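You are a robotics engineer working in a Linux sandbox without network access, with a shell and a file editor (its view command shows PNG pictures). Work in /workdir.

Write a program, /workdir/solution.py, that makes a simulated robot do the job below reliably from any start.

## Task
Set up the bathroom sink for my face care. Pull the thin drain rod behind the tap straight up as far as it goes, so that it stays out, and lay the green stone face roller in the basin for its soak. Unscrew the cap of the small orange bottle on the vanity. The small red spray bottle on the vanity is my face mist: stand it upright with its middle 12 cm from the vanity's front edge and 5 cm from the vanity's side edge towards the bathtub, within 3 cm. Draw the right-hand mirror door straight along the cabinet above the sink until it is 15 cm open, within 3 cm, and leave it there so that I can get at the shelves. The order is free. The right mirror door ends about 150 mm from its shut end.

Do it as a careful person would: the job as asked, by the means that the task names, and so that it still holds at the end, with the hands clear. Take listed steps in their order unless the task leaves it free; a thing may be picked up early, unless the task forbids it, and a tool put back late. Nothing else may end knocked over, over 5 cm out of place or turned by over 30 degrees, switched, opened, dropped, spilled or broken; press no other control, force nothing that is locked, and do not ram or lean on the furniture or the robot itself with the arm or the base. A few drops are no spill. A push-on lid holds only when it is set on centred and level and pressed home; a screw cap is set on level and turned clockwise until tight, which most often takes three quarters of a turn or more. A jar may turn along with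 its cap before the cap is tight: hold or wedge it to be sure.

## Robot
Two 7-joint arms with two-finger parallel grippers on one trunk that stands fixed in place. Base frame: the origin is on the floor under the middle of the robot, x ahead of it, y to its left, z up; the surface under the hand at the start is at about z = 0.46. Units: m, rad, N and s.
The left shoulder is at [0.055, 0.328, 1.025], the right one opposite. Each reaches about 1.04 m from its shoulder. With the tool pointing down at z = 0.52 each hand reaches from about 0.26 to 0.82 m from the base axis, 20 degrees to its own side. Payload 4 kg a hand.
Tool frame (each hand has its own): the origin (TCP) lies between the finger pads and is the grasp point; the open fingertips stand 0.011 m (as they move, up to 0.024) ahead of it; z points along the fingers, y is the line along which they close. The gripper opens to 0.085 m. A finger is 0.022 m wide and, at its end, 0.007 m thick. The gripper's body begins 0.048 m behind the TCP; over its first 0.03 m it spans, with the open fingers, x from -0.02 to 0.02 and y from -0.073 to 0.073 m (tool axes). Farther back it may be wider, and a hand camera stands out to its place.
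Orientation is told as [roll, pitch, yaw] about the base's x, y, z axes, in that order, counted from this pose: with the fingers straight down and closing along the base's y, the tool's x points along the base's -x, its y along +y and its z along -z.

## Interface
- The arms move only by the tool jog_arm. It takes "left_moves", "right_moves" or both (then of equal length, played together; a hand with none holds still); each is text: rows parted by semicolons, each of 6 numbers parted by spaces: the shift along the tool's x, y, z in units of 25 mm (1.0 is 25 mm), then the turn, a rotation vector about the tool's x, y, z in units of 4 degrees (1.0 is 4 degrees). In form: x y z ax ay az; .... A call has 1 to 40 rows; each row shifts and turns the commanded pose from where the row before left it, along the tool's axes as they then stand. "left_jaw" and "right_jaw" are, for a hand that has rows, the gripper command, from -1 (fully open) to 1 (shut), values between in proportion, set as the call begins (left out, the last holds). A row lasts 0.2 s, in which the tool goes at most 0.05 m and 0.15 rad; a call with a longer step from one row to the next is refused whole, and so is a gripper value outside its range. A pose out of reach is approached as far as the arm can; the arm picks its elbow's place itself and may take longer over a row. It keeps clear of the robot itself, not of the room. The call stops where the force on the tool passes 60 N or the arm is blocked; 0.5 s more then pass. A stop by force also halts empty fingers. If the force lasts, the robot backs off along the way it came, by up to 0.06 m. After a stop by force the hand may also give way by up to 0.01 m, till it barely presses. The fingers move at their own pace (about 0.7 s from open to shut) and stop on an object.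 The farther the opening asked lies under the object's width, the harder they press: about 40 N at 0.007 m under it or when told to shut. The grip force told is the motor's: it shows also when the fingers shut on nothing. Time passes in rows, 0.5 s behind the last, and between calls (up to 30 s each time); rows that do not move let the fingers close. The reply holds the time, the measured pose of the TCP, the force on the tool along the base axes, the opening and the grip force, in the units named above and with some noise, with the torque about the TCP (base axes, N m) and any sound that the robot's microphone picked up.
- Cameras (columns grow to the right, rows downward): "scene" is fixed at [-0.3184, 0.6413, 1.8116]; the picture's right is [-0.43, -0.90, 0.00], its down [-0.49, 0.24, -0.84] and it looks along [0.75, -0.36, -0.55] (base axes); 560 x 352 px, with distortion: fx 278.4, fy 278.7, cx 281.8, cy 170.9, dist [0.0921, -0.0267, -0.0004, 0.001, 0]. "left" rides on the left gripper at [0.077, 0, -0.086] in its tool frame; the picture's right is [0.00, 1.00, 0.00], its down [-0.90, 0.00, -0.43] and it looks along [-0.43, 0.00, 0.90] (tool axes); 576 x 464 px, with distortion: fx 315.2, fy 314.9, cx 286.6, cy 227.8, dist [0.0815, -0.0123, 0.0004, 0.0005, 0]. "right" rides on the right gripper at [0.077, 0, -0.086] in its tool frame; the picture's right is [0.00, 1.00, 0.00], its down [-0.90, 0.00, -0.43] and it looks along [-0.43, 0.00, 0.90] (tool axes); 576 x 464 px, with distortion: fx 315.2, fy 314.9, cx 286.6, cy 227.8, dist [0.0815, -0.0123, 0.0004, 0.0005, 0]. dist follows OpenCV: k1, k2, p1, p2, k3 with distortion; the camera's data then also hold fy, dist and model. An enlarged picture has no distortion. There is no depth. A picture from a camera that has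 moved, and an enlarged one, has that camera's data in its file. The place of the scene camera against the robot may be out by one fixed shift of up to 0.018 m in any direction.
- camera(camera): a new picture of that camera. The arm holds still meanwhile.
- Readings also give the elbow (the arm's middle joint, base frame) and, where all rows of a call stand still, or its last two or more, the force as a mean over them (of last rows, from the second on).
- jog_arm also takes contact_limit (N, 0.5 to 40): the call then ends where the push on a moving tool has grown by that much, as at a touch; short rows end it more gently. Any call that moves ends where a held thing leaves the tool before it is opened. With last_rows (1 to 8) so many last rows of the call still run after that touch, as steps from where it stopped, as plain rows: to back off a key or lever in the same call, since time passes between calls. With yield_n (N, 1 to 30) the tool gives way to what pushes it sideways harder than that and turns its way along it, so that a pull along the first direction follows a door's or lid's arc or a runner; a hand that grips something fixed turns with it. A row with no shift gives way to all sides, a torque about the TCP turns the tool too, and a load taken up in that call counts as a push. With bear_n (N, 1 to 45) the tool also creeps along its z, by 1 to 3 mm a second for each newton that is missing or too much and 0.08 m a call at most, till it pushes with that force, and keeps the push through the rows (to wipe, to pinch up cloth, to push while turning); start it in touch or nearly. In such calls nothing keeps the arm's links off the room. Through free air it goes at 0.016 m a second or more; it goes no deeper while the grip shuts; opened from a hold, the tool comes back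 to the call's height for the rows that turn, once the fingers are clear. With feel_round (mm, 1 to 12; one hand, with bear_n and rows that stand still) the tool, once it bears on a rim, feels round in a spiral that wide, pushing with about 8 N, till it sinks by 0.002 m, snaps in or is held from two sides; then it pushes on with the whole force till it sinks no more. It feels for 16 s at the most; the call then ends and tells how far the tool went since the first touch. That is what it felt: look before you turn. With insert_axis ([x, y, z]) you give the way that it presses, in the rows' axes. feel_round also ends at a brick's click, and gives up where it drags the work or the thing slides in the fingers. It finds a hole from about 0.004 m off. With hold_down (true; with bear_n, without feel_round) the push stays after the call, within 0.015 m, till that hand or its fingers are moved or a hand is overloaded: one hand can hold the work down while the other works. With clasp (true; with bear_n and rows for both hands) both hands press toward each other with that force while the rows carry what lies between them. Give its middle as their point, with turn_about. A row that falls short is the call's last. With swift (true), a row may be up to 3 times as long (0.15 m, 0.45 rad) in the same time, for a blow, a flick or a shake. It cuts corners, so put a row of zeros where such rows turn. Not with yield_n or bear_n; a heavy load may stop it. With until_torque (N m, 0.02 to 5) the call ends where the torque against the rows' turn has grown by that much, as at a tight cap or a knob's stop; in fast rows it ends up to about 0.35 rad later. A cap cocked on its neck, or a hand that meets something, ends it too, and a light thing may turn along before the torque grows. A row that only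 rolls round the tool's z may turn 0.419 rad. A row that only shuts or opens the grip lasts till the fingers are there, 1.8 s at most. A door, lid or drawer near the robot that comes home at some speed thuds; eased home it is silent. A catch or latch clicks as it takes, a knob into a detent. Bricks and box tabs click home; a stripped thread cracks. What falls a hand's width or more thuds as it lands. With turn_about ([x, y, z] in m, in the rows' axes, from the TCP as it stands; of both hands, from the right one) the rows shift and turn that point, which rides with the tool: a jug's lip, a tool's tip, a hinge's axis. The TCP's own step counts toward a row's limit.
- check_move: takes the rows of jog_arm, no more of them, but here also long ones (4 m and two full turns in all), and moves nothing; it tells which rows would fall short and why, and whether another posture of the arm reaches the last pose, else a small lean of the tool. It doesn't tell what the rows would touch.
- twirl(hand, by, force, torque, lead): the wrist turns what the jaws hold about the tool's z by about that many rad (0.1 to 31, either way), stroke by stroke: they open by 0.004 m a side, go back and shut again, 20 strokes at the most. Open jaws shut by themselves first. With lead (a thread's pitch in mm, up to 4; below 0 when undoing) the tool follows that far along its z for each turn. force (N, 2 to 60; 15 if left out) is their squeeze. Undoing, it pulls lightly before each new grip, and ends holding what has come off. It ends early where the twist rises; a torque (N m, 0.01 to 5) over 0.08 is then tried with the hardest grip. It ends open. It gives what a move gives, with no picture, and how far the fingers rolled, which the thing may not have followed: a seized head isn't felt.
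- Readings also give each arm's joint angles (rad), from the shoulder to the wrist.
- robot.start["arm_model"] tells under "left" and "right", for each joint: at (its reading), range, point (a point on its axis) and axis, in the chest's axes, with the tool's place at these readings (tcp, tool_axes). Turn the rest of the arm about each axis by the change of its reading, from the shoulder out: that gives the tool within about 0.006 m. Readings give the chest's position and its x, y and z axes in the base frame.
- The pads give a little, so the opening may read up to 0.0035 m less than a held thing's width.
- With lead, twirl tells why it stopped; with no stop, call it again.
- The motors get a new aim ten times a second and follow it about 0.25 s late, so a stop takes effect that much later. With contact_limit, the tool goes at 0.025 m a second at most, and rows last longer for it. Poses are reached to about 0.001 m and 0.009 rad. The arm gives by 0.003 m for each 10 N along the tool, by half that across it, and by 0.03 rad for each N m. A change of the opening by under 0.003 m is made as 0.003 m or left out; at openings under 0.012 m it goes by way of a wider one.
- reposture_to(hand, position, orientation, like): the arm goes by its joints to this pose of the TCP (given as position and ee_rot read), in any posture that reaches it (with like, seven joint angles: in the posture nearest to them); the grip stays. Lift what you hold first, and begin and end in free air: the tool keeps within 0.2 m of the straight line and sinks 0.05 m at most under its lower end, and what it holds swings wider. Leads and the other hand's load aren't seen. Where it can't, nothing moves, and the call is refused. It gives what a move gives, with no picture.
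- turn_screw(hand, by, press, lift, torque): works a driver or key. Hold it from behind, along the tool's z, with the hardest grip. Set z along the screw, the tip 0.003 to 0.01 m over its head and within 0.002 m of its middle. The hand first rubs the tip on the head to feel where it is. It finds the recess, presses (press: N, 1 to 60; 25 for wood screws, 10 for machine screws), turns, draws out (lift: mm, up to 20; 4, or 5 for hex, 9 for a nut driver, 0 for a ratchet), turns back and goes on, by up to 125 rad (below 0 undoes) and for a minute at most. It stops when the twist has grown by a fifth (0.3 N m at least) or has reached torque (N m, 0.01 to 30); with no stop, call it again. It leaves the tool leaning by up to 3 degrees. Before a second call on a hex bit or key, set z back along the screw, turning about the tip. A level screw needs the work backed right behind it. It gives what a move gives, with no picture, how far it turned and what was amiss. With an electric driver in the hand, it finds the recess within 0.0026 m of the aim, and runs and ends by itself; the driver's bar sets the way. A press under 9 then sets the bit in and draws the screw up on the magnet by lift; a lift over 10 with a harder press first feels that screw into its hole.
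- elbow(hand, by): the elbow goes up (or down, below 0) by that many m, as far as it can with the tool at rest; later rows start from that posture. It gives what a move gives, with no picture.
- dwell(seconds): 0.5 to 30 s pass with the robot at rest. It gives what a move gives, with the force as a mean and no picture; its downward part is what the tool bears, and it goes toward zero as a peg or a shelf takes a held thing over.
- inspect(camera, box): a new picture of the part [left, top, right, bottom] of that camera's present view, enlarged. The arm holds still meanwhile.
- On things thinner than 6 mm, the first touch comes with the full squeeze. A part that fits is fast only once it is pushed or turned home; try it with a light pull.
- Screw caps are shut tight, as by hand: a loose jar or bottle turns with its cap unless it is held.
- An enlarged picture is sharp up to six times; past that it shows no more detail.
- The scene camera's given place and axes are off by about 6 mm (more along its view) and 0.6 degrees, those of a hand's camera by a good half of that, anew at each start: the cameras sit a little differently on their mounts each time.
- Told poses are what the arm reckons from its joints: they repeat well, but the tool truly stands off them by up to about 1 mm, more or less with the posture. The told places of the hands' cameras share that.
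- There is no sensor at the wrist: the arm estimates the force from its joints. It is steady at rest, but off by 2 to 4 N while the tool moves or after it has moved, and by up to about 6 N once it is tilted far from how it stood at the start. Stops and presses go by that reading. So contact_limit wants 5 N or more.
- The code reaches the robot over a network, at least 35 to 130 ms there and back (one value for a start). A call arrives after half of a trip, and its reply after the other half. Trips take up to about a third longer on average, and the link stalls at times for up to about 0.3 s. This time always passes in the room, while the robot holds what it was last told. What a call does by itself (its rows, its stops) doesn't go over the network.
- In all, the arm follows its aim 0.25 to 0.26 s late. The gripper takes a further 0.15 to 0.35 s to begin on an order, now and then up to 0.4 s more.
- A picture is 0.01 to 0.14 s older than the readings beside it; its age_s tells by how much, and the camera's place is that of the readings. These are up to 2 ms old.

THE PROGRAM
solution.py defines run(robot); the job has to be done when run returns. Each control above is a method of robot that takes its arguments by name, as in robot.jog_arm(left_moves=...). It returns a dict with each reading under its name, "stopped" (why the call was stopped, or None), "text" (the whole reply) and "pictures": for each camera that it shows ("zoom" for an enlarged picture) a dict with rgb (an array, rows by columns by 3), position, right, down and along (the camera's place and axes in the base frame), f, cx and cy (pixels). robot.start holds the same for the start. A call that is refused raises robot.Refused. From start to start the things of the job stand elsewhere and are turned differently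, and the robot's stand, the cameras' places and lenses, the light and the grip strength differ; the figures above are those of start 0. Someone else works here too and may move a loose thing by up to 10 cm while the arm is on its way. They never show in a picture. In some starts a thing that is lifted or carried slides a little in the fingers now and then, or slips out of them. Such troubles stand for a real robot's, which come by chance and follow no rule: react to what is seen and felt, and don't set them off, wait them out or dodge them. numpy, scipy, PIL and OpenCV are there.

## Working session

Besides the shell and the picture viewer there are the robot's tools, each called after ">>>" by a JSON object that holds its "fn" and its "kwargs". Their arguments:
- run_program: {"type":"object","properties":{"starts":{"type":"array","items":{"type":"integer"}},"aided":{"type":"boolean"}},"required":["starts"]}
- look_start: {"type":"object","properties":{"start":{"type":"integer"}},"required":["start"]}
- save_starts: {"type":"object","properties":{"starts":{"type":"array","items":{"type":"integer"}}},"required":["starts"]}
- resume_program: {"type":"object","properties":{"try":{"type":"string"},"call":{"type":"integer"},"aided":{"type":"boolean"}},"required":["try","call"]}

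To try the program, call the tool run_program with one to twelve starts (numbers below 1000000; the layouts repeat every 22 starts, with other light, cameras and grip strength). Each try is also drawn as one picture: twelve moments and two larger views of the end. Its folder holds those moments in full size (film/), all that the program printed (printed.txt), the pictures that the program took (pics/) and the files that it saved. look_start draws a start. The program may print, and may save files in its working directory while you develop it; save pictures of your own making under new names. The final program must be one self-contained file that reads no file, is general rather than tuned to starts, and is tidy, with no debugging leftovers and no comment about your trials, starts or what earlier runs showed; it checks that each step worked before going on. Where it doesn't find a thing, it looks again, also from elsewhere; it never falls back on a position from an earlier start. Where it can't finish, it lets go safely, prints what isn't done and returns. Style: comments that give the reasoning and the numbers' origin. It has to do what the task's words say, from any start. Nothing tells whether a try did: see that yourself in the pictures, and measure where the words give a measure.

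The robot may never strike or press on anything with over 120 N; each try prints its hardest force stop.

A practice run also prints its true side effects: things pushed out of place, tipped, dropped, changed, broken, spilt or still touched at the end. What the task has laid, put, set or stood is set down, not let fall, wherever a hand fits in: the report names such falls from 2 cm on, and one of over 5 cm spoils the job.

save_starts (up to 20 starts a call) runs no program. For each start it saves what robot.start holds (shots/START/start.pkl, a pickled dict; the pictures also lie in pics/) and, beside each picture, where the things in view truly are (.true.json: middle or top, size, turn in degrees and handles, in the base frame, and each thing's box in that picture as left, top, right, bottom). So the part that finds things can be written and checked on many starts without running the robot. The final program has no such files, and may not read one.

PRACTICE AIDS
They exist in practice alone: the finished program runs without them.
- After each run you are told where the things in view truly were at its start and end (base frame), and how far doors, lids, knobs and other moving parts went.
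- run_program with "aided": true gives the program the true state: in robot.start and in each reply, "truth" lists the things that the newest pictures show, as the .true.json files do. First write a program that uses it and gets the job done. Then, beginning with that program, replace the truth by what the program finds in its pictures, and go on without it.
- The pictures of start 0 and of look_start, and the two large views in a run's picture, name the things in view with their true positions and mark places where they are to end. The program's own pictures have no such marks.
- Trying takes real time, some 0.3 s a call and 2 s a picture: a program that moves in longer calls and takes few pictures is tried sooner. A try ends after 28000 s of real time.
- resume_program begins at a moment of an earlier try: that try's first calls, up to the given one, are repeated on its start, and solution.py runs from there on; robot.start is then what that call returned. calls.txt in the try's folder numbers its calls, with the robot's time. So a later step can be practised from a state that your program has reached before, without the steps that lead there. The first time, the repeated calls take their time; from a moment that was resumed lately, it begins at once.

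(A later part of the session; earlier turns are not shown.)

```bash
cd /workdir && sed -n 1,330p src/f_job.py
```

```text
# --------------------------------------------------------------- the job ----

MIST_GOAL = np.array([FRONT + 0.12, TUB_SIDE - 0.05, TOP])
DOOR_GOAL = 0.15
GOAL_SLACK = 0.015          # half of what the task allows for the mist and the door
ROLLER_BED = np.array([-0.02, 0.0, BASIN_FLOOR])        # the flat beside the drain
BOTTLE_COLOURS = {"mist": "red", "gel": "orange"}
# Openings with 0.007 to 0.014 to spare on each side; the mist stands 0.018 from the soap.
KNOB_OPENING, HANDLE_OPENING, ROLLER_OPENING = 0.026, 0.04, 0.04
BOTTLE_OPENING, CAP_OPENING = 0.054, 0.04
CARRY_HEIGHT = 0.007        # from so low a bottle that slips out stays standing
CAP_PITCH = 2.5             # mm a turn, as usual on such small bottles
ALL_HEADINGS = range(-180, 180, 15)


def heading_of(direction):
    return np.degrees(np.arctan2(direction[1], direction[0]))


def degrees_between(a, b):
    """The shorter turn from heading a to heading b."""
    return (b - a + 180) % 360 - 180


def spot_of(place):
    return place[:3, 3]


def bottle_grasp(foot, heading, dip, camera_up=True):
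    """A grasp on a bottle's straight part, just above its middle of mass.

    The steeper the hand, the more it holds with its fingertips, so that the
    palm stays off the bottle's head.
    """
    axes, steep = aimed(heading, dip, camera_up), np.sin(np.radians(dip))
    return backed(pose(foot + (0.038 + 0.008 * steep) * UP, axes), 0.008 + 0.005 * steep)


def way_to(grasp, distance=0.06):
    """The two poses from which a hand looks on its way in, and the grasp itself."""
    before = backed(grasp, distance)
    return [shifted(before, max(SAFE_HEIGHT + 0.01 - before[2, 3], 0.02) * UP), before, grasp]


def off_the_flat(points):
    """0 where a small thing stands safely, 1 at the basin's rim or at an edge of the top."""
    return ramp(basin_radius(points), 1.2, 1.0) + ramp(edge_room(points), 0.03, 0.01)


class Job:
    """The five steps.  Each may be called again after a Trouble and goes on from what it sees."""

    def __init__(self, robot):
        self.robot = robot
        self.hands = Hands(robot)
        self.planner = self.hands.planner
        self.homes = {hand: joints for hand, (joints, _) in self.planner.stands.items()}
        self.near = None        # the hand whose shoulder is nearer to the basin
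        self.calibration = dict.fromkeys(HANDS, 0.0)    # how well each camera's mount was fitted
        self.places = {}        # loose thing -> a pose on the surface under its middle
        self.loaded = None      # the hand that carries something
        self.door = 0.0         # how far it is open
        self.gel_home = None    # where the bottle has to go back to, once it was moved
        self.cap_off = False

    # --- looking ---

    def view_from_above(self, spot, distance, headings=ALL_HEADINGS):
        """Let the near hand's camera look down on a spot of the top, as straight as it can."""
        options = []
        for heading, slant in product(headings, (0, 15, 30)):
            along, axes = aimed(heading, 90 - slant)[:, 2], aimed(heading, 90 - slant - CAMERA_DIP)
            camera = np.r_[spot[:2], TOP] - distance * along
            options.append((2 * [pose(camera - axes @ CAMERA_IN_TOOL, axes)], slant / 20))
        choices = self.planner.rank(self.near, options, [(FULL_OPENING,)], least=FREE_MARGIN)
        self.hands.travel(choices, FULL_OPENING)
        return self.hands.look(self.near)

    def other_headings(self):
        """Headings from which the near hand's fingers hide other things than they do now."""
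        now = heading_of(self.hands.tool(self.near)[:3, 2])
        return [heading for heading in ALL_HEADINGS if abs(degrees_between(now, heading)) > 50]

    def locate_vanity(self):
        """Find the vanity roughly in the first pictures, then exactly from above."""
        hands = self.hands
        place, match = find_vanity([View(p) for p in self.robot.start["pictures"].values()])
        if match < 0.35:
            raise Trouble("the vanity doesn't show in the pictures")
        self.planner.set_frame(level_pose(*place))
        hand = self.near = min(HANDS, key=lambda h: np.hypot(*self.planner.arms[h].shoulder[:2]))
        shots, headings = [], ALL_HEADINGS
        # From the last, lowest place both fingers show before the bright top.
        for spot, distance in (((-0.08, -0.13), 0.46), ((-0.05, 0.13), 0.46), ((-0.04, 0.0), 0.36)):
            shots.append((self.view_from_above(spot, distance, headings),
                          hands.in_base(hand), hands.width(hand)))
            headings = self.other_headings()
        mount, _ = fit_mount(*shots[-1])
        place, mount, share = fit_vanity(shots, place, mount)
        if DEBUG: print('vanity', place, 'mount', mount, 'share', share, 'match', match)
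        if share < 0.4:
            raise Trouble("the vanity's edges don't show where they should")
        self.planner.set_frame(level_pose(*place))
        hands.mounts[hand], self.calibration[hand] = mount, 1.0
        for view, _, _ in shots:
            view.frame, view.mount = self.planner.frame, mount
        for name in ("mist", "gel", "roller"):
            self.find(name, [view for view, _, _ in shots])

    def find(self, name, views, anywhere=False):
        """Look for a loose thing in pictures; notes and returns its place, or returns None."""
        around = None if anywhere or name not in self.places else spot_of(self.places[name])
        place = (find_roller(views, TOP, around) if name == "roller"
                 else find_bottle(views, BOTTLE_COLOURS[name], around))
        if place is not None:
            self.put(name, place)
        if DEBUG: report(self, name, place)
        return place

    def put(self, name, place):
        """Note a loose thing's place, also as something for the arms to keep clear of."""
        self.places[name] = place
        x, y, foot = spot_of(place)
        body = (x, y, BOTTLE_RADIUS, foot, foot + BOTTLE_BODY[-1][1])
        self.planner.things[name] = {
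            "mist": [body, (x, y, SPRAY_HEAD_RADIUS, foot, foot + MIST_HEIGHT)],
            "gel": [body, (x, y, CAP_RADIUS, foot, foot + CAP_FOOT + CAP_HEIGHT)],
            "cap": [(x, y, CAP_RADIUS, foot, foot + CAP_HEIGHT)],
            "roller": [(*moved(place, [along, 0, 0])[:2], 0.018, foot, foot + 0.018)
                       for along in np.linspace(-0.055, 0.055, 5)]}[name]

    def search(self, name):
        """Look for a loose thing from several places, first from near where it was last seen."""
        spots = [(-0.08, -0.15), (-0.05, 0.15), (-0.15, 0.0), (0.03, -0.2), (0.03, 0.2)]
        if name in self.places:
            spots.insert(0, 0.7 * spot_of(self.places[name]))
        self.stow(other_hand(self.near))
        headings = ALL_HEADINGS
        for spot in spots:
            place = self.find(name, [self.view_from_above(spot, 0.4, headings)], anywhere=True)
            if place is not None:
                return place
            headings = self.other_headings()
        raise Trouble(f"the {name} doesn't show standing or lying on the vanity as it should")

    def close_look(self, hand):
        """A picture by a hand near its work.  The far hand's camera is calibrated on these."""
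        view = self.hands.look(hand)
        if self.calibration[hand] < 0.8:
            mount, share = fit_mount(view, self.hands.in_base(hand), self.hands.width(hand))
            if DEBUG: print('mount', hand, mount, share)
            if share > max(self.calibration[hand], 0.55) and (np.abs(mount) < 3 * MOUNT_SPREAD).all():
                view.mount = self.hands.mounts[hand] = mount
                self.calibration[hand] = share
        return view

    def find_grip(self, hand, near, size, sign, reach, what):
        """Find the knob or the handle before the hand; if need be, look again from aside."""
        hands, here, face = self.hands, self.hands.aim(hand), np.array([size[0] / 2, 0.0, 0.0])
        for aside in (0.0, 0.02, -0.02):
            if aside:
                hands.line(hand, shifted(backed(here, 0.02), [0.0, aside, 0.0]))
            seen = find_upright_bar(self.close_look(hand), near - face, size[1:], sign, reach)
            if aside:
                hands.line(hand, here)
            if seen is not None:
                return seen + face
        raise Trouble(f"the {what} doesn't show")

    # --- going to and from the work ---

    def stow(self, hand):
        """Take an arm out of the way: the near one high over the top, the other as it began."""
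        if hand == self.near:
            self.view_from_above((-0.06, 0.0), 0.48)
        elif np.abs(self.planner.stands[hand][0] - self.homes[hand]).max() > 0.3:
            self.hands.travel([Choice(0.0, hand, self.homes[hand], None, [], [])], FULL_OPENING)

    def reach_for(self, name, plan, opening):
        """Bring an open hand round a loose thing, following it if someone moves it.

        plan(place) gives choices whose scripts begin with way_to()'s poses and the lifted
        grasp.  Returns the hand and the script, those four poses set on the thing as seen.
        """
        hands = self.hands
        for _ in range(4):
            planned = self.places[name] if name in self.places else self.search(name)
            choice = hands.travel(plan(planned), opening)
            hand, script, way_out = choice.hand, choice.script.copy(), []
            for k in (0, 1):
                view = self.close_look(hand)
                seen = {other: self.find(other, [view]) for other in list(self.places)
                        if other != "cap"}[name]
                if seen is None:
                    break
                script[:4] = seen @ np.linalg.inv(planned) @ choice.script[:4]
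                shift, turn = gap_between(planned, seen)
                if (np.linalg.norm(shift) > 0.01 or np.linalg.norm(turn) > 0.15 or not
                        self.planner.rank_from_here(hand, [(script[k + 1:], 0.0)], choice.legs[k:], 0.0)):
                    break
                way_out = [hands.aim(hand)]
                hands.settle(hand, script[k + 1])
            else:
                return hand, script
            if way_out:
                hands.line(hand, *way_out)
            if seen is None:
                self.search(name)
        raise Trouble(f"the {name} isn't found twice in the same place")

    def carry(self, hand, way, beneath, opening):
        """Carry what a hand holds along a way, set it down by touch and let go of it.

        The hand goes down until it feels the touch, at most to the pose beneath.
        """
        hands, width = self.hands, self.hands.width(hand)
        self.loaded = hand
        hands.line(hand, *way, speed=0.08)
        touched = hands.lower(hand, beneath)
        if DEBUG: print('set down', touched, hands.tool(hand)[:3, 3] - beneath[:3, 3], hands.force(hand), hands.width(hand))
        if hands.width(hand) < width - 0.005:
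            raise Trouble("it has slipped out of the fingers")
        if not touched:
            raise Trouble("nothing bears it where it should be set down")
        hands.grip(hand, opening)
        self.loaded = None

    def let_go(self):
        """After a trouble: set down what is carried, open the hands and draw them back."""
        hands = self.hands
        for hand in sorted(HANDS, key=lambda hand: -hands.tool(hand)[2, 3]):
            hands.ease(hand)
            if hand == self.loaded and hands.width(hand) > 0.005:
                hands.lower(hand, shifted(hands.aim(hand), -0.14 * UP))
            if hands.reading[f"{hand}_grip_force"] > 5:
                hands.grip(hand, hands.width(hand) + 0.02 if hands.width(hand) > 0.005 else 0.05)
            joints, width = self.planner.stands[hand]
            tool = hands.aim(hand)
            if (self.planner.clearance(hand, joints, width) > FREE_MARGIN
                    and tool[2, 3] > SAFE_HEIGHT):
                continue
            options = [(way_to(tool, back)[1::-1], abs(back - 0.06)) for back in (0.06, 0.03, 0.002)]
            leg = (width, ("vanity", "cabinet", "handle", *self.places))
            for choice in self.planner.rank_from_here(hand, options, 2 * [leg], -0.01)[:1]:
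                hands.jog(hand, choice.script[1:], speed=0.05)
        self.loaded = None

    # --- the drain rod ---

    def pull_rod(self):
        hands, options = self.hands, []
        # The camera stays on the room's side, where it sees the knob before the splash back.
        for heading, dip in product(range(-40, 41, 10), (55, 62, 70, 78)):
            grasp = backed(pose(KNOB, aimed(heading, dip, camera_up=False)), 0.014)
            above = backed(grasp, 0.05)
            options.append(([above, grasp, shifted(grasp, ROD_TRAVEL * UP), shifted(above, 0.07 * UP)],
                            abs(heading) / 100 + abs(dip - 70) / 40))
        choice = hands.travel(self.planner.rank(self.near, options, 3 * [(KNOB_OPENING,)]), KNOB_OPENING)
        hand, (above, grasp, _, clear) = choice.hand, choice.script

        def find_knob():
            return self.find_grip(hand, KNOB + ROD_TRAVEL / 2 * UP, KNOB_SIZE, -1, (0.012, 0.018), "knob")

        knob = find_knob()
        hands.settle(hand, shifted(grasp, knob - KNOB))
        hands.take(hand, KNOB_SIZE[1], "knob")
        # Up in small steps, till the rod no longer follows a pull of 10 N.
        start, rest = hands.tool(hand)[2, 3], hands.force(hand)[2]
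        for _ in range(20):
            height = hands.tool(hand)[2, 3]
            stopped = hands.jog(hand, [shifted(hands.aim(hand), 0.003 * UP)], speed=0.015)
            rise, pull = hands.tool(hand)[2, 3] - start, rest - hands.force(hand)[2]
            at_end = (pull > 10 and start + rise - height < 0.0007
                      and knob[2] + rise > KNOB[2] + ROD_TRAVEL - 0.006)
            if DEBUG: print(f'  ({rise:.4f} {pull:.1f})', end='')
            if at_end or stopped or rise > ROD_TRAVEL + 0.005:
                break
        hands.ease(hand)
        hands.grip(hand, KNOB_OPENING)
        hands.line(hand, shifted(above, rise * UP))
        stays = at_end and find_knob()[2] > knob[2] + rise - 0.004
        hands.line(hand, clear)
        if not stays:
            raise Trouble("the rod has sunk back" if at_end else "the rod's end wasn't felt")

    # --- the mirror door ---

    def open_door(self):
        hands, options = self.hands, []
        sideways = np.array([0.0, 1.0, 0.0])
        for dip, camera_up in product((-20, -12, -4, 4, 12), (True, False)):
            axes = aimed(0, dip, camera_up)
            # The pads' foremost corner stays 0.003 off the glass.
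            lead = tip_lead(HANDLE_SIZE[1]) * axes[:, 2] + [0.011 * abs(axes[0, 0]), 0.0, 0.0]
            shut = pose(np.r_[MIRROR - 0.003, HANDLE[1:]] - lead, axes)
            grasp, end = shifted(shut, self.door * sideways), shifted(shut, DOOR_GOAL * sideways)
            options.append(([backed(grasp, 0.06), grasp, end, backed(end, 0.06)], abs(dip) / 40))
        legs = 3 * [(HANDLE_OPENING, ("cabinet", "handle"))]
        choice = hands.travel(self.planner.rank(self.near, options, legs), HANDLE_OPENING)
        hand, (before, grasp, _, _) = choice.hand, choice.script

        def see_door():
            self.door = self.find_grip(hand, HANDLE + self.door * sideways, HANDLE_SIZE, 1,
                                       (0.02, 0.006), "door's handle")[1] - HANDLE[1]

        expected = self.door
        see_door()
        hands.settle(hand, shifted(grasp, (self.door - expected) * sideways))
        hands.take(hand, HANDLE_SIZE[1], "door's handle")
        # The arm lags by about 1 mm for each newton that the door takes; the readings show that.
        for _ in range(6):
            self.door = hands.tool(hand)[1, 3] - HANDLE[1]
            if DEBUG: print('  door', self.door, hands.force(hand), hands.width(hand))
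            if abs(DOOR_GOAL - self.door) < 0.003 or hands.jog(
                    hand, [shifted(hands.aim(hand), (DOOR_GOAL - self.door) * sideways)], speed=0.04):
                break
        hands.ease(hand)
        self.door = hands.tool(hand)[1, 3] - HANDLE[1]
        hands.grip(hand, HANDLE_OPENING)
        hands.line(hand, shifted(before, (self.door - expected) * sideways))
        see_door()
        if abs(DOOR_GOAL - self.door) > GOAL_SLACK:
            raise Trouble(f"the door stands {self.door * 1000:.0f} mm open")

    # --- the roller ---

    def roller_choices(self, place):
        middle, along = spot_of(place), place[:3, 0]
```

```bash
cd /workdir && sed -n 331,570p src/f_job.py; cat src/g_run.py src/y_debug.py dev_run.py dev_aid.py t_job.py
```

```text
        balance = middle + 0.008 * along        # the stone head is the heavier end
        options = []
        for flip, dip, camera_up in product((0, 180), (90, 75, 60, 45), (True, False)):
            if dip == 90 and not camera_up:
                continue
            axes = aimed(heading_of(along) + flip, dip, camera_up)
            # The pads' lowest corner stays 0.0015 above the top.
            lead = tip_lead(ROLLER_THICKNESS) * axes[:, 2] - 0.011 * abs(axes[2, 0]) * UP
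            grasp = pose(balance + 0.0015 * UP - lead + 0.004 * axes[:, 2] * [1, 1, 0], axes)
            for lie in (-90, 90):       # lengthwise in the oval basin
                turn = degrees_between(heading_of(along), lie)
                laid = shifted(swung(grasp, middle, np.radians(turn)), ROLLER_BED - middle)
                way = [shifted(laid, [-0.05, 0.0, TOP - BASIN_FLOOR + 0.012]),
                       shifted(laid, [-0.025, 0.0, 0.06]), shifted(laid, 0.025 * UP)]
                options.append(([*way_to(grasp, 0.07), shifted(grasp, 0.012 * UP), *way,
                                 shifted(laid, 0.005 * UP)], (90 - dip) / 40 + abs(turn) / 120))
        legs = 2 * [(ROLLER_OPENING, ("roller", "vanity"))] + 5 * [(0.03, ("vanity",), ("roller",))]
        return [choice for hand in HANDS for choice in self.planner.rank(hand, options, legs)]

    def roller_in_basin(self):
        """Look whether the roller lies at the bottom of the basin."""
        self.stow(other_hand(self.near))
        headings = ALL_HEADINGS
        for distance in (0.3, 0.24):
            place = find_roller([self.view_from_above(ROLLER_BED, distance, headings)],
                                BASIN_FLOOR, ROLLER_BED)
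            if DEBUG: print('in basin', None if place is None else spot_of(place))
            if place is not None and basin_radius(spot_of(place)) < 0.5:
                return True
            headings = self.other_headings()
        return False

    def lay_roller(self):
        if "roller" not in self.places and self.roller_in_basin():
            return
        hand, script = self.reach_for("roller", self.roller_choices, ROLLER_OPENING)
        lifted, *way, laid = script[3:]
        self.hands.take(hand, ROLLER_THICKNESS, "roller")
        del self.places["roller"], self.planner.things["roller"]
        self.carry(hand, [lifted, *way], shifted(laid, -0.02 * UP), 0.03)
        self.hands.line(hand, *way[::-1], shifted(way[0], 0.1 * UP))
        if not self.roller_in_basin():
            raise Trouble("the roller doesn't show at the bottom of the basin")

    # --- the bottles ---

    def bend_between(self, name, foot, goal):
        """A corner for a bottle's way that keeps it over the flat and off other things."""
        bends = top_grid(0.02)[2].reshape(-1, 3)
        ways = np.concatenate([np.linspace(foot, bends, 16), np.linspace(bends, goal, 16)])
        gaps = self.planner.room_distance(ways + 0.02 * UP, ("vanity", name)) - BOTTLE_RADIUS
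        costs = (np.linalg.norm(bends - foot, axis=1) + np.linalg.norm(bends - goal, axis=1)
                 + 0.05 * np.linalg.norm(bends - (foot + goal) / 2, axis=1)
                 + 0.5 * off_the_flat(ways).mean(axis=0) + 2 * ramp(gaps, 0.025, 0.005).mean(axis=0)
                 + 10 * (gaps.min(axis=0) < 0.004))
        return bends[costs.argmin()]

    def carry_choices(self, name, foot, goal, swings):
        """Ways for either hand to take a bottle at foot and stand it at goal."""
        bend, options = self.bend_between(name, foot, goal), []
        for heading, dip, camera_up, swing in product(
                range(-120, 121, 15), (20, 35, 50, 65, 80), (True, False), swings):
            grasp = bottle_grasp(foot, heading, dip, camera_up)
            over_bend, stood = (
                shifted(swung(grasp, foot, np.radians(swing) * share), place - foot)
                for share, place in ((0.5, bend), (1.0, goal)))
            lifted = [shifted(tool, CARRY_HEIGHT * UP) for tool in (grasp, over_bend, stood)]
            options.append(([*way_to(grasp), *lifted, *way_to(stood)[::-1]],
                            abs(dip - 45) / 100 + abs(swing) / 60))
        legs = (2 * [(BOTTLE_OPENING,)] + 4 * [(2 * BOTTLE_RADIUS, (), (name,))]
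                + 2 * [(BOTTLE_OPENING, (), (name,))])
        return [choice for hand in HANDS for choice in self.planner.rank(hand, options, legs)]

    def stands_at(self, name, goal):
        return np.linalg.norm(spot_of(self.places[name]) - goal) < GOAL_SLACK

    def carry_bottle(self, name, goal, swings):
        """Stand a bottle at a goal, turned by one of the swings (degrees)."""
        hands = self.hands
        hand, script = self.reach_for(
            name, lambda place: self.carry_choices(name, spot_of(place), goal, swings), BOTTLE_OPENING)
        *way, stood, before, above = script[3:]
        hands.take(hand, 2 * BOTTLE_RADIUS, f"{name} bottle")
        if name == "gel" and self.gel_home is None:
            self.gel_home = spot_of(self.places[name])
        foot = np.linalg.solve(script[2], self.places[name][:, 3])
        try:
            self.carry(hand, way, shifted(stood, -0.006 * UP), BOTTLE_OPENING)
        finally:    # wherever the hand has got to, the bottle is near it
            self.put(name, pose(np.r_[(hands.tool(hand) @ foot)[:2], TOP], np.eye(3)))
        hands.line(hand, before, above)
        if self.find(name, [self.close_look(hand)]) is None:
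            self.search(name)
        if not self.stands_at(name, goal):
            raise Trouble(f"the {name} bottle doesn't stand where it was to be set down")

    def place_mist(self):
        if "mist" not in self.places or not self.stands_at("mist", MIST_GOAL):
            self.carry_bottle("mist", MIST_GOAL, (0, -30, 30, -60, 60))
        self.stow(other_hand(self.near))

    # --- the cap ---

    def turn_choices(self, hand, foot, heading):
        """Ways for a hand to come down on the cap and roll 75 degrees either way.

        twirl's strokes go 60 degrees either way.
        """
        options = []
        # The fingertips end 0.002 over the cap's rim.
        tcp = foot + (CAP_FOOT + 0.002 + tip_lead(2 * CAP_RADIUS)) * UP
        for turn in range(-180, 180, 30):
            grasp = pose(tcp, aimed(heading + turn, 90))
            rolled = [swung(grasp, foot, np.radians(roll)) for roll in (-75, 75)]
            # Best with the camera facing the holding hand, whose fingers then hide least.
            options.append(([backed(grasp, 0.07), grasp, *rolled], abs(turn) / 200))
        return self.planner.rank(hand, options, 3 * [(CAP_OPENING, ("gel",))], least=0.004)

    def hold_choices(self, place):
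        """Ways to hold the bottle from the side that leave the other hand room on the cap.

        At a dip of 14 degrees the hand just clears both the top and the turning hand.
        """
        planner, foot, choices = self.planner, spot_of(place), []
        options = [(way_to(bottle_grasp(foot, heading, 14)), 0.0) for heading in ALL_HEADINGS]
        for holder in HANDS:
            turner, stand, headings = other_hand(holder), planner.stands[holder], []
            if not self.turn_choices(turner, foot, 0.0):
                continue
            for hold in planner.rank(holder, options, 2 * [(BOTTLE_OPENING,)]):
                heading = round(heading_of(hold.script[0][:3, 2]))
                if heading not in headings and len(headings) < 4:
                    headings.append(heading)
                    planner.stands[holder] = (hold.last, 2 * BOTTLE_RADIUS)
                    choices += [hold._replace(cost=hold.cost + turn.cost)
                                for turn in self.turn_choices(turner, foot, heading)[:1]]
            planner.stands[holder] = stand
        return choices

    def work_spot(self):
        """The nearest place on the top where both hands can work on the bottle."""
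        place = self.places["gel"]
        spots = [np.array([x, y, TOP]) for x, y in (
            (-0.14, -0.25), (-0.19, -0.25), (-0.2, -0.19), (-0.2, -0.13), (-0.205, -0.06), (-0.2, 0.13))]
        spots.sort(key=lambda spot: np.linalg.norm(spot - spot_of(place)))
        try:
            for spot in [spot_of(place)] + spots:
                self.put("gel", pose(spot, np.eye(3)))
                if (self.planner.room_distance(spot + 0.01 * UP, ("vanity", "gel")) > 0.03
                        and self.hold_choices(self.places["gel"])):
                    return spot
        finally:
            self.put("gel", place)
        raise Trouble("there is no place where both hands reach the bottle")

    def lay_cap(self, hand, foot):
        """Set the cap that a hand holds over the bottle down beside it, off the bottle's way home."""
        hands, tool = self.hands, self.hands.aim(hand)
        home = foot if self.gel_home is None else self.gel_home
        bend = self.bend_between("gel", foot, home)
        way_home = np.vstack([np.linspace(foot, bend, 20), np.linspace(bend, home, 20)])
        options = []
        for heading, distance, roll in product(ALL_HEADINGS, (0.055, 0.07, 0.09, 0.12), range(-150, 61, 30)):
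            spot = foot + distance * aimed(heading, 0)[:, 2]
            if off_the_flat(spot) < 0.5 and np.linalg.norm(way_home - spot, axis=1).min() > 0.05:
                over = pose(np.r_[spot[:2], tool[2, 3]], about_z(np.radians(roll)) @ tool[:3, :3])
                # There the fingertips are 0.01 above the top.
                low = shifted(over, (TOP + 0.01 + tip_lead(2 * CAP_RADIUS) - tool[2, 3]) * UP)
                options.append(([over, low, shifted(low, -0.008 * UP), shifted(over, 0.04 * UP)],
                                10 * distance + 2 * off_the_flat(spot) + abs(roll) / 200))
        legs = [(2 * CAP_RADIUS,)] + 3 * [(CAP_OPENING, ("vanity",))]
        choices = self.planner.rank_from_here(hand, options, legs, least=0.004)
        if not choices:
            raise Trouble("there is no room to set the cap down")
        _, over, low, laid, clear = choices[0].script
        self.carry(hand, [over, low], shifted(laid, -0.005 * UP), CAP_OPENING)
        self.put("cap", pose(np.r_[laid[:2, 3], TOP], np.eye(3)))
        hands.line(hand, clear)

    def unscrew(self):
        """Hold the bottle with one hand while the other turns the cap off and sets it down."""
        hands = self.hands
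        holder, hold = self.reach_for("gel", self.hold_choices, BOTTLE_OPENING)
        hands.take(holder, 2 * BOTTLE_RADIUS, "gel bottle")
        turner, planned = other_hand(holder), spot_of(self.places["gel"])
        turn = hands.travel(self.turn_choices(turner, planned, heading_of(hold[2][:3, 2])), CAP_OPENING)
        # Each camera is unsure along its own view; together they find the axis to about 1 mm.
        self.find("gel", [self.close_look(turner), self.close_look(holder)])
        foot = planned + np.clip(spot_of(self.places["gel"]) - planned, -0.003, 0.003)
        grasp = shifted(turn.script[1], foot - planned)
        hands.settle(turner, grasp)
        hands.take(turner, 2 * CAP_RADIUS, "cap")
        for _ in range(3):
            # The torque lets the hardest grip be tried on a cap that is hand-tight.
            reply = self.robot.twirl(hand=turner, by=-6 * np.pi, force=40, torque=1.0, lead=-CAP_PITCH)
            hands.note(reply)
            hands.resync(turner)
            if DEBUG: print(reply["text"][reply["text"].index("fingers rolled"):], gap_between(grasp, hands.tool(turner)), hands.force(turner), hands.force(holder))
            if hands.width(turner) < 2 * CAP_RADIUS + 0.004:    # it ends shut only on a free cap
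                break
            hands.line(turner, shifted(grasp, (hands.tool(turner) - grasp)[2, 3] * UP))
        else:
            raise Trouble("the cap doesn't come off")
        self.loaded = turner
        if (hands.jog(turner, [shifted(hands.aim(turner), 0.02 * UP)], contact_limit=8)
                or abs(hands.width(turner) - 2 * CAP_RADIUS) > 0.004):
            raise Trouble("the cap doesn't come up with the fingers")
        self.cap_off = True
        self.lay_cap(turner, foot)
        self.stow(turner)
        # The pull on the cap may have raised the bottle by a millimetre or two.
        hands.lower(holder, shifted(hold[2], -0.002 * UP))
        hands.grip(holder, BOTTLE_OPENING)
        hands.line(holder, hold[1], hold[0])

    def open_gel(self):
        """Unscrew the cap; if both hands can't reach the bottle, fetch it and take it back."""
        if not self.cap_off:
            if "gel" not in self.places:
                self.search("gel")
            for hand in HANDS:
                self.stow(hand)
            spot = self.work_spot()
            if DEBUG: print('work spot', spot)
            if not self.stands_at("gel", spot):
                self.carry_bottle("gel", spot, (0,))
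                for hand in HANDS:
                    self.stow(hand)
            self.unscrew()
        if self.gel_home is not None and not self.stands_at("gel", self.gel_home):
            for hand in HANDS:
                self.stow(hand)
            self.carry_bottle("gel", self.gel_home, (0,))
        self.stow(other_hand(self.near))


def attempt(job, what, step):
    """Try a step up to three times; returns whether it worked."""
    for _ in range(3):
        try:
            step()
            return True
        except Trouble as trouble:
            print(f"Trouble with {what}: {trouble}.")
            job.let_go()
    return False


def run(robot):
    job = Job(robot)
    if DEBUG: job.TF = true_frame(robot)
    if not attempt(job, "finding the vanity", job.locate_vanity):
        print("Nothing is done: the vanity wasn't found.")
        return
    if DEBUG and job.TF is not None: D=np.linalg.inv(job.TF)@job.planner.frame;print('FRAME ERR',D[:3,3],D[1,0])
    # The open bottle comes last, when the least is left to do around it.
    steps = {"the drain rod": job.pull_rod, "the mirror door": job.open_door,
             "the face roller": job.lay_roller, "the face mist": job.place_mist,
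             "the orange bottle": job.open_gel}
    undone = [what for what, step in steps.items() if not attempt(job, what, step)]
    for hand in HANDS:
        job.stow(hand)
    print(f"Not done: {', '.join(undone)}." if undone else "All is done.")
DEBUG=False
def true_frame(robot):
    t={x['name']:x for x in robot.start.get('truth',[])}
    if t: return level_pose(*t['bathroom sink']['top'][:2],np.radians(t['bathroom sink']['yaw']))
def report(J,name,place):
    if place is None: return
    if getattr(J,'TF',None) is None: return print('   seen',name,place[:3,3])
    k={'mist':'face mist bottle','gel':'travel shower gel','roller':'jade face roller'}[name]
    tr=[x for x in J.hands.last_truth if x['name']==k]
    e=None if not tr else (moved(J.planner.frame,place[:3,3])-tr[0]['centre'])@J.TF[:3,:3]
    print('   seen',name,place[:3,3],'err mm',None if e is None else (e[:2]*1000).round(1),'t',J.hands.reading['clock'])
DEBUG=True
np.set_printoptions(precision=4,suppress=True,linewidth=200)
def _find_grip(self, hand, near, size, sign, reach, what):
    view=self.close_look(hand);face=np.array([size[0]/2,0,0])
    seen=find_upright_bar(view,near-face,size[1:],sign,reach)
    tr=[x for x in self.hands.last_truth if x['name']==('pop-up drain rod' if sign<0 else 'right mirror door')][0]
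    p=moved(np.linalg.inv(self.planner.frame),tr['handles'][0])
    print('GRIP',what,p,None if seen is None else ((seen+face-p)*1000).round(1))
    import pickle;self.n=getattr(self,'n',0)+1
    pickle.dump(dict(view=view.__dict__,true=p,what=what,near=near),open(f'grip{self.n}.pkl','wb'))
    return p
Job.find_grip=_find_grip
from sol import *
import sol,truth,sys,time
np.set_printoptions(precision=3,suppress=True,linewidth=200)
class R: pass
def job(i):
    t,s=truth.load(i);o,Rm,a=truth.frame(t);F=pose(o,Rm);r=R();r.start=s;s.setdefault('stopped',None)
    J=Job(r);J.planner.set_frame(F);Fi=np.linalg.inv(F)
    J.near=min(HANDS,key=lambda h:np.hypot(*J.planner.arms[h].shoulder[:2]))
    for n,k in[('mist','face mist bottle'),('gel','travel shower gel')]:J.put(n,pose(np.r_[moved(Fi,t[k]['centre'])[:2],TOP],np.eye(3)))
    y=np.radians(t['jade face roller']['yaw'])-a
    J.put('roller',pose(np.r_[moved(Fi,t['jade face roller']['centre'])[:2],TOP],about_z(y)))
    return J
```

```bash
cd /workdir && cat runs/015_start14/printed.txt | cut -c1-260; ls runs/015_start14 runs/015_start14/film; ls runs/015_start14/pics | wc -l
```

```text
vanity [ 0.4074 -0.6459 -0.7884] mount [ 0.0031 -0.0014 -0.0038 -0.013  -0.0059  0.0019] share 0.7368421052631579 match 0.56787485
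   bottle score red [0.0, 0.54, 0.0] share 0.49 [0.0021 0.0044]
   seen mist [0.0519 0.2896 0.829 ] err mm [1.3 6.2] t 13.8
   bottle score orange [0.81, 0.0, 0.0] share 0.59 [-0.      0.0053]
   seen gel [-0.042  -0.2543  0.829 ] err mm [-1.5 -0.7] t 13.8
   roller 0.057 0.031 0.00123
   roller 0.135 0.027 0.00137
   roller 0.137 0.028 0.00141
   roller 0.084 0.027 0.00087
   seen roller [-0.1911 -0.1818  0.829 ] err mm [-2.6  0.9] t 13.8
FRAME ERR [-0.0005 -0.0004  0.    ] -0.002962777277947278
   bar 0.287 [  0.   -0.5 -10.5]
GRIP knob [0.2013 0.0137 0.885 ] [-0.3 -1.2 -0.5]
take knob right 0.0122 [ 0.6328  1.204  -0.3   ] [ 0.4697  0.0026 -0.8828] [-0.8828 -0.0012 -0.4697]
  (0.0018 1.1)  (0.0040 1.7)  (0.0076 2.5)  (0.0106 1.5)  (0.0143 1.8)  (0.0168 0.9)  (0.0198 1.6)  (0.0198 4.7)  (0.0198 8.3)  (0.0198 11.7)   bar 0.144 [ 0.  -1.5  9.5]
GRIP knob [0.2013 0.0137 0.904 ] [-0.3 -2.2  0.5]
   bar 0.23 [ 0.  -1.   5.5]
GRIP door's handle [0.1552 0.0637 1.447 ] [-0.2 -1.7  5.5]
take door's handle right 0.0122 [ 0.3424  3.7487 -0.7   ] [0.9974 0.0042 0.0717] [ 0.0717  0.0006 -0.9974]
  door 0.0015312788926281212 [ 0.3424  3.7487 -0.7   ] 0.0122
  door 0.14231583061685088 [-4.5863 -3.337  -0.1   ] 0.0122
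  door 0.15080107474889892 [-1.9715 -2.8343 -0.8   ] 0.0122
   bar 0.267 [ 0.  -2.5  5.5]
GRIP door's handle [0.1547 0.2137 1.447 ] [ 0.3 -2.4  5.5]
   roller 0.138 0.028 0.00142
   seen roller [-0.1915 -0.1849  0.829 ] err mm [-3.1 -2.3] t 71.4
   roller 0.14 0.028 0.00142
   seen roller [-0.192  -0.1852  0.829 ] err mm [-3.5 -2.5] t 73.3
take roller right 0.0122 [-0.1385 -0.9904  0.5   ] [-0.1723 -0.1985 -0.9648] [ 0.6324  0.7286 -0.2629]
Trouble with the face roller: the right hand ended 101 mm off its aim (stopped in row 24 (right hand): the held thing left the tool; the commanded pose is now the measured one).
   roller 0.136 0.028 0.00139
in basin [0.0217 0.0435 0.706 ]
   bottle score red [0.75] share 0.29 [-0.0043 -0.012 ]
   seen mist [0.0493 0.282  0.829 ] err mm [-1.2 -1.3] t 103.7
   bottle score red [0.66] share 0.11 [-0.0057 -0.0085]
   bottle score red [0.72] share 0.47 [-0.001  -0.0073]
   seen mist [0.052  0.2953 0.829 ] err mm [ 1.5 12. ] t 110.8
   bottle score red [0.85] share 0.68 [-0.0056  0.0013]
   seen mist [0.0506 0.2837 0.829 ] err mm [0.  0.4] t 119.4
   bottle score red [0.71] share 0.28 [-0.0123  0.004 ]
   seen mist [0.0483 0.284  0.829 ] err mm [-2.2  0.7] t 126.7
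   bottle score red [0.68] share 0.04 [-0.0032 -0.0028]
   bottle score red [0.68] share 0.47 [-0.0007 -0.0075]
   seen mist [0.0517 0.2955 0.829 ] err mm [ 1.2 12.1] t 133.0
   bottle score red [0.82] share 0.67 [-0.0056  0.0015]
   seen mist [0.0506 0.2835 0.829 ] err mm [0.  0.1] t 144.2
Trouble with the face mist: the mist isn't found twice in the same place.
   bottle score red [0.69] share 0.35 [-0.013  -0.0015]
   seen mist [0.049  0.2835 0.829 ] err mm [-1.5  0.2] t 154.3
   bottle score red [0.71] share 0.14 [-0.0104 -0.0031]
   bottle score red [0.72] share 0.47 [-0.0015 -0.0073]
   seen mist [0.0525 0.2953 0.829 ] err mm [ 1.9 12. ] t 161.3
   bottle score red [0.87] share 0.74 [-0.0057  0.0013]
   seen mist [0.0507 0.2837 0.829 ] err mm [0.2 0.3] t 170.1
   bottle score red [0.68] share 0.47 [-0.0131 -0.0015]
   seen mist [0.0491 0.2835 0.829 ] err mm [-1.5  0.1] t 176.6
   bottle score red [0.66] share 0.15 [-0.011  -0.0034]
   bottle score red [0.69] share 0.46 [-0.0011 -0.0071]
   seen mist [0.0521 0.2951 0.829 ] err mm [ 1.6 11.7] t 184.0
   bottle score red [0.85] share 0.71 [-0.0055  0.0016]
   seen mist [0.0505 0.2834 0.829 ] err mm [-0.   0.1] t 194.6
Trouble with the face mist: the mist isn't found twice in the same place.
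   bottle score red [0.66] share 0.23 [-0.0121 -0.0015]
   bottle score red [0.73] share 0.47 [-0.0013 -0.0072]
   seen mist [0.0523 0.2952 0.829 ] err mm [ 1.7 11.8] t 209.2
   bottle score red [0.87] share 0.67 [-0.0056  0.0012]
   seen mist [0.0506 0.2838 0.829 ] err mm [0.  0.5] t 219.9
   bottle score red [0.69] share 0.18 [-0.011   0.0039]
   bottle score red [0.7] share 0.47 [-0.0006 -0.0071]
   seen mist [0.0516 0.2951 0.829 ] err mm [ 1.1 11.7] t 231.3
   bottle score red [0.82] share 0.68 [-0.0054  0.0014]
   seen mist [0.0504 0.2836 0.829 ] err mm [-0.1  0.3] t 241.2
Trouble with the face mist: the mist isn't found twice in the same place.
work spot [-0.2   -0.19   0.829]
   bottle score orange [1.0] share 0.65 [-0.0064 -0.0058]
   seen gel [-0.0416 -0.2552  0.829 ] err mm [-1.1 -1.5] t 263.2
   bottle score orange [1.0] share 0.33 [-0.0171 -0.0304]
   seen gel [-0.0519 -0.2696  0.829 ] err mm [-11.4 -15.9] t 264.9
   bottle score orange [1.0] share 0.3 [-0.0005 -0.009 ]
   seen gel [-0.0655 -0.288   0.829 ] err mm [-25.2 -34.3] t 271.0
   bottle score orange [1.0] share 0.63 [-0.0044 -0.0062]
   seen gel [-0.0406 -0.2548  0.829 ] err mm [-0.1 -1.2] t 277.0
   bottle score orange [1.0] share 0.6 [-0.0036 -0.0056]
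   seen gel [-0.0414 -0.2554  0.829 ] err mm [-0.9 -1.8] t 285.1
   bottle score orange [1.0] share 0.63 [-0.0246 -0.0416]
   seen gel [-0.0414 -0.2554  0.829 ] err mm [-0.9 -1.8] t 286.9
take gel bottle right 0.0331 [0.9178 0.4977 0.4   ] [-0.3218 -0.5598 -0.7636] [ 0.3826  0.6608 -0.6457]
set down True [0.0008 0.0002 0.0059] [0.8481 0.1439 1.6   ] 0.0331
   bottle score orange [1.0] share 0.51 [-0.014  -0.0161]
   seen gel [-0.202  -0.1939  0.829 ] err mm [-3.6 -5.5] t 300.9
mount left [ 0.0007 -0.0038  0.0008  0.0007 -0.0174 -0.0034] 0.7984496124031008
   bottle score orange [0.99] share 0.59 [ 0.002  -0.0048]
   seen gel [-0.2    -0.1872  0.829 ] err mm [-1.7  1.1] t 325.2
mount left [-0.0018 -0.0039  0.0001  0.0004 -0.0012 -0.0103] 0.6484375
   bottle score orange [1.0] share 0.72 [ 0.0014 -0.0054]
   seen gel [-0.1964 -0.1896  0.829 ] err mm [ 1.9 -1.2] t 328.5
take gel bottle left 0.0315 [ 0.4314 -2.4029 -2.    ] [ 0.4835 -0.8408 -0.2433] [ 0.1193 -0.2121  0.9699]
mount left [-0.0014 -0.      0.0294  0.     -0.     -0.0008] 0.20121951219512196
   bottle score orange [0.94, 0.81] share 0.27 [ 0.002  -0.0024]
   seen gel [-0.197  -0.1896  0.829 ] err mm [ 1.4 -1.3] t 339.6
take cap right 0.0228 [-0.7755 -0.7801  1.5   ] [ 0.0033  0.0042 -1.    ] [ 0.5   -0.866 -0.002]
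fingers rolled: -15.533
strokes: 6 (array([0.0009, 0.001 , 0.0058]), array([-0.0055, -0.0056,  2.9211])) [ 0.3571 -1.201   0.8   ] [-1.9728 -2.41   -1.6   ]
fingers rolled: -12.566
strokes: 5 (array([ 0.0039, -0.0009,  0.0121]), array([-0.0057,  0.0039,  3.1081])) [-0.2098 -0.7784 -0.8   ] [-0.1351 -2.1217 -1.8   ]
fingers rolled: -12.566
strokes: 6 (array([ 0.0052, -0.0018,  0.0206]), array([-0.0094,  0.0107,  3.0991])) [-0.4238 -0.1427 -0.2   ] [-0.9824 -2.5485 -2.4   ]
Trouble with the orange bottle: the cap doesn't come off.
work spot [-0.197  -0.1896  0.829 ]
mount left [ 0.0009 -0.0036  0.001   0.001  -0.018  -0.0008] 0.8449612403100775
   bottle score orange [0.98] share 0.54 [ 0.0114 -0.0101]
   seen gel [-0.1554 -0.2179  0.829 ] err mm [-13.7  16.9] t 641.6
Trouble with the orange bottle: no clear posture reaches it.
work spot [-0.2   -0.19   0.829]
   bottle score red [0.91] share 0.97 [0.0114 0.0294]
   seen mist [0.0576 0.2976 0.829 ] err mm [ 7.1 14.2] t 677.2
   bottle score orange [0.69] share 0.22 [-0.0083 -0.0029]
   bottle score orange [0.77] share 0.51 [-0.008  -0.0152]
   seen gel [-0.13   -0.2338  0.829 ] err mm [11.7  1. ] t 682.8
   bottle score red [0.94] share 0.97 [0.0103 0.0255]
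   seen mist [0.0587 0.2985 0.829 ] err mm [ 8.2 15.1] t 689.9
   bottle score orange [0.72] share 0.28 [-0.002   0.0045]
   seen gel [-0.148  -0.2295  0.829 ] err mm [-6.3  5.4] t 689.9
   bottle score red [0.91] share 0.98 [0.0086 0.0291]
   seen mist [0.0574 0.2979 0.829 ] err mm [ 6.9 14.5] t 693.5
   bottle score orange [0.74] share 0.13 [0.0057 0.0208]
   bottle score orange [0.7] share 0.48 [-0.0053 -0.0116]
   seen gel [-0.1297 -0.2344  0.829 ] err mm [12.   0.4] t 699.1
   bottle score red [0.91] share 0.97 [0.0079 0.0238]
   seen mist [0.0581 0.2972 0.829 ] err mm [ 7.6 13.9] t 706.6
   bottle score orange [0.74] share 0.16 [0.0069 0.0039]
   bottle score orange [0.61] share 0.46 [-0.0126 -0.0113]
   seen gel [-0.1284 -0.2347  0.829 ] err mm [13.2  0.1] t 712.8
Trouble with the orange bottle: the gel isn't found twice in the same place.
Not done: the face mist, the orange bottle.
runs/015_start14:
calls.txt
film
film.png
grip1.pkl
grip2.pkl
grip3.pkl
grip4.pkl
pics
printed.txt
solution.py

runs/015_start14/film:
00_0s.png
01_25s.png
02_49s.png
03_76s.png
04_102s.png
05_131s.png
06_167s.png
07_215s.png
08_275s.png
09_342s.png
10_600s.png
11_717s.png
118
```

View /workdir/runs/015_start14/film.png

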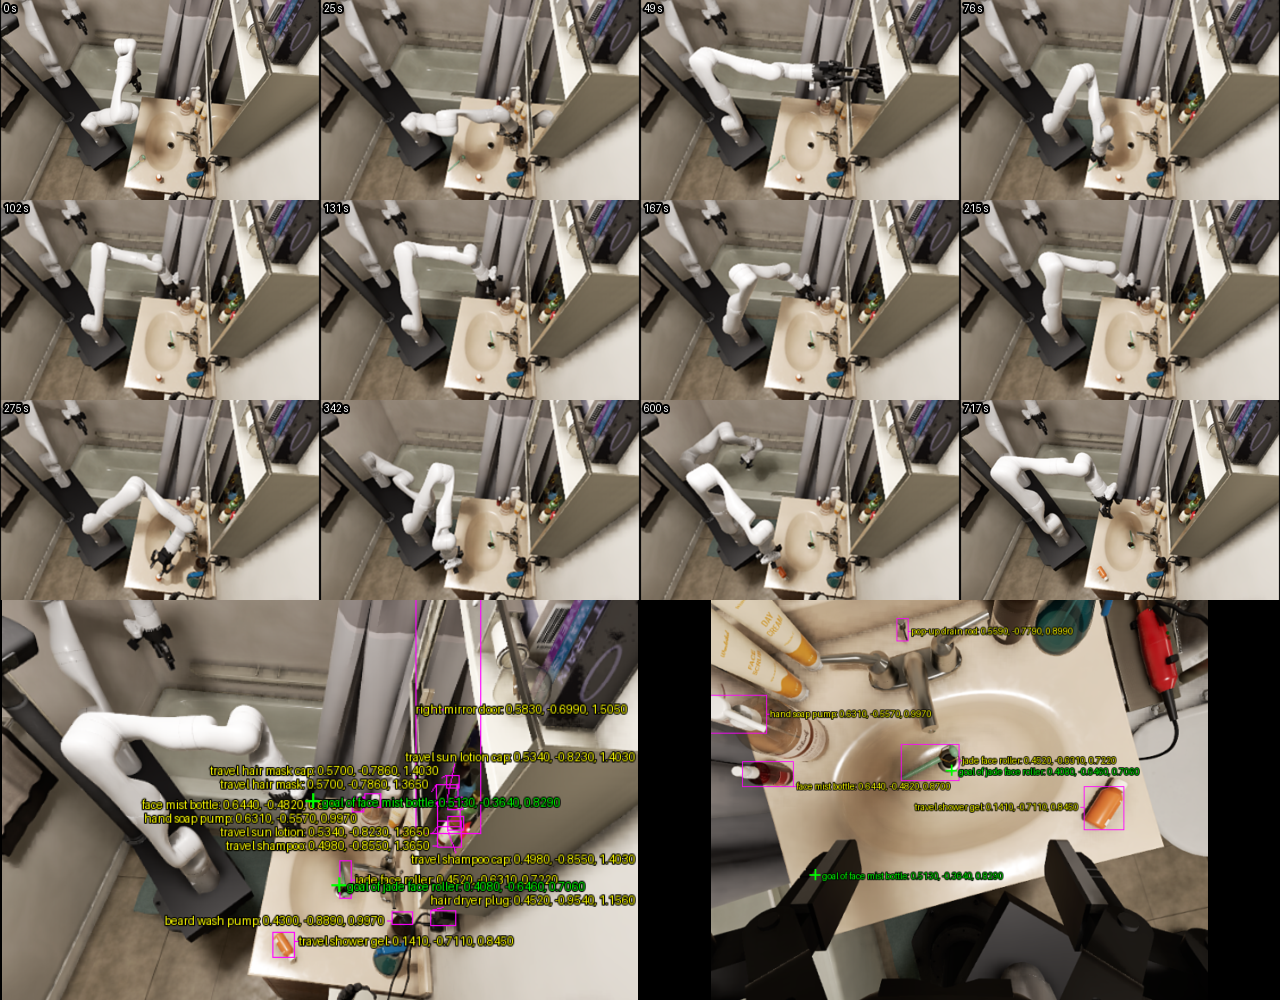

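```bash
cd /workdir && cut -c1-220 runs/015_start14/calls.txt | awk 'NR>0' | grep -n -E "camera|twirl" | cut -c1-140; ls runs/015_start14/pics | grep png | tr '\n' ' '; cat mont.py
```

```text
3:3 5.5 s camera
5:5 9.9 s camera
7:7 13.8 s camera
12:12 22.9 s camera
30:30 38.4 s camera
36:36 47.0 s camera
46:46 60.8 s camera
51:51 71.5 s camera
53:53 73.3 s camera
67:67 96.1 s camera
71:71 103.8 s camera
73:73 105.3 s camera
78:78 110.8 s camera
83:83 119.5 s camera
87:87 126.8 s camera
89:89 128.1 s camera
94:94 133.2 s camera
101:101 144.3 s camera
107:107 154.4 s camera
109:109 155.7 s camera
114:114 161.3 s camera
119:119 170.1 s camera
123:123 176.7 s camera
125:125 178.0 s camera
130:130 184.0 s camera
136:136 194.7 s camera
143:143 204.1 s camera
147:147 209.3 s camera
153:153 220.0 s camera
156:156 227.0 s camera
160:160 231.4 s camera
165:165 241.3 s camera
171:171 249.2 s camera
176:176 263.3 s camera
178:178 265.0 s camera
183:183 271.1 s camera
187:187 277.0 s camera
191:191 285.2 s camera
193:193 286.9 s camera
202:202 300.9 s camera
207:207 307.0 s camera
216:216 325.3 s camera
219:219 328.6 s camera
226:226 339.7 s camera
227:227 339.8 s camera
231:231 422.5 s twirl
233:233 490.8 s twirl
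235:235 568.4 s twirl
255:255 613.7 s camera
266:266 641.7 s camera
278:278 664.5 s camera
283:283 677.3 s camera
287:287 682.9 s camera
291:291 690.0 s camera
294:294 693.6 s camera
298:298 699.2 s camera
302:302 706.6 s camera
306:306 712.8 s camera
310:310 716.5 s camera
000_left.png 000_right.png 000_scene.png 004_right.png 006_right.png 009_right.png 015_right.png 036_right.png 043_right.png 056_right.png 062_right.png 064_right.png 082_right.png 087_right.png 089_right.png 095_right.png 101_right.png 106_right.png 108_right.png 114_right.png 122_right.png 130_right.png 132_right.png 137_right.png 143_right.png 148_right.png 150_right.png 155_right.png 162_right.png 170_right.png 174_right.png 181_right.png 185_right.png 189_right.png 195_right.png 201_right.png 207_right.png 209_right.png 214_right.png 219_right.png 223_right.png 225_right.png 235_right.png 241_right.png 251_left.png 254_left.png 261_right.png 262_left.png 295_right.png 307_left.png 319_right.png 325_right.png 329_right.png 333_right.png 336_right.png 340_right.png 344_right.png 349_right.png 353_right.png import sys
from PIL import Image
def mont(out,files,cols=2,scale=1):
    ims=[Image.open(f).convert('RGB') for f in files]
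    ims=[i.resize((int(i.width*scale),int(i.height*scale)),Image.LANCZOS) if scale!=1 else i for i in ims]
    w=max(i.width for i in ims);h=max(i.height for i in ims)
    M=Image.new('RGB',(w*min(cols,len(ims)),h*((len(ims)+cols-1)//cols)))
    for k,im in enumerate(ims): M.paste(im,((k%cols)*w,(k//cols)*h))
    M.save(out)
if __name__=='__main__': mont('/workdir/v/m.png',sys.argv[3:],int(sys.argv[1]),float(sys.argv[2]))
```

```bash
cd /workdir/runs/015_start14/pics && python3 /workdir/mont.py 3 0.9 087_right.png 089_right.png 095_right.png 254_left.png 262_left.png 261_right.png 209_right.png 214_right.png 329_right.png; sed -n 214,256p ../calls.txt | cut -c1-200
```

```text
214 324.3 s jog_arm
215 325.2 s jog_arm
216 325.3 s camera
217 327.8 s jog_arm
218 328.5 s jog_arm
219 328.6 s camera
220 330.6 s jog_arm
221 332.5 s jog_arm
222 333.4 s jog_arm
223 337.1 s reposture_to
224 338.7 s jog_arm
225 339.6 s jog_arm
226 339.7 s camera
227 339.8 s camera
228 342.1 s jog_arm
229 343.4 s jog_arm
230 344.4 s jog_arm
231 422.5 s twirl
232 428.1 s jog_arm
233 490.8 s twirl
234 497.3 s jog_arm
235 568.4 s twirl
236 574.2 s jog_arm
237 574.9 s jog_arm
238 577.1 s jog_arm
239 578.2 s jog_arm
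240 579.4 s jog_arm
241 580.3 s jog_arm
242 584.0 s jog_arm
243 593.5 s reposture_to
244 594.4 s reposture_to
245 597.3 s reposture_to
246 600.1 s reposture_to
247 603.2 s reposture_to
248 605.0 s reposture_to
249 607.0 s reposture_to
250 608.4 s jog_arm
251 609.3 s jog_arm
252 611.3 s reposture_to
253 612.7 s jog_arm
254 613.6 s jog_arm
255 613.7 s camera
256 622.2 s reposture_to
```

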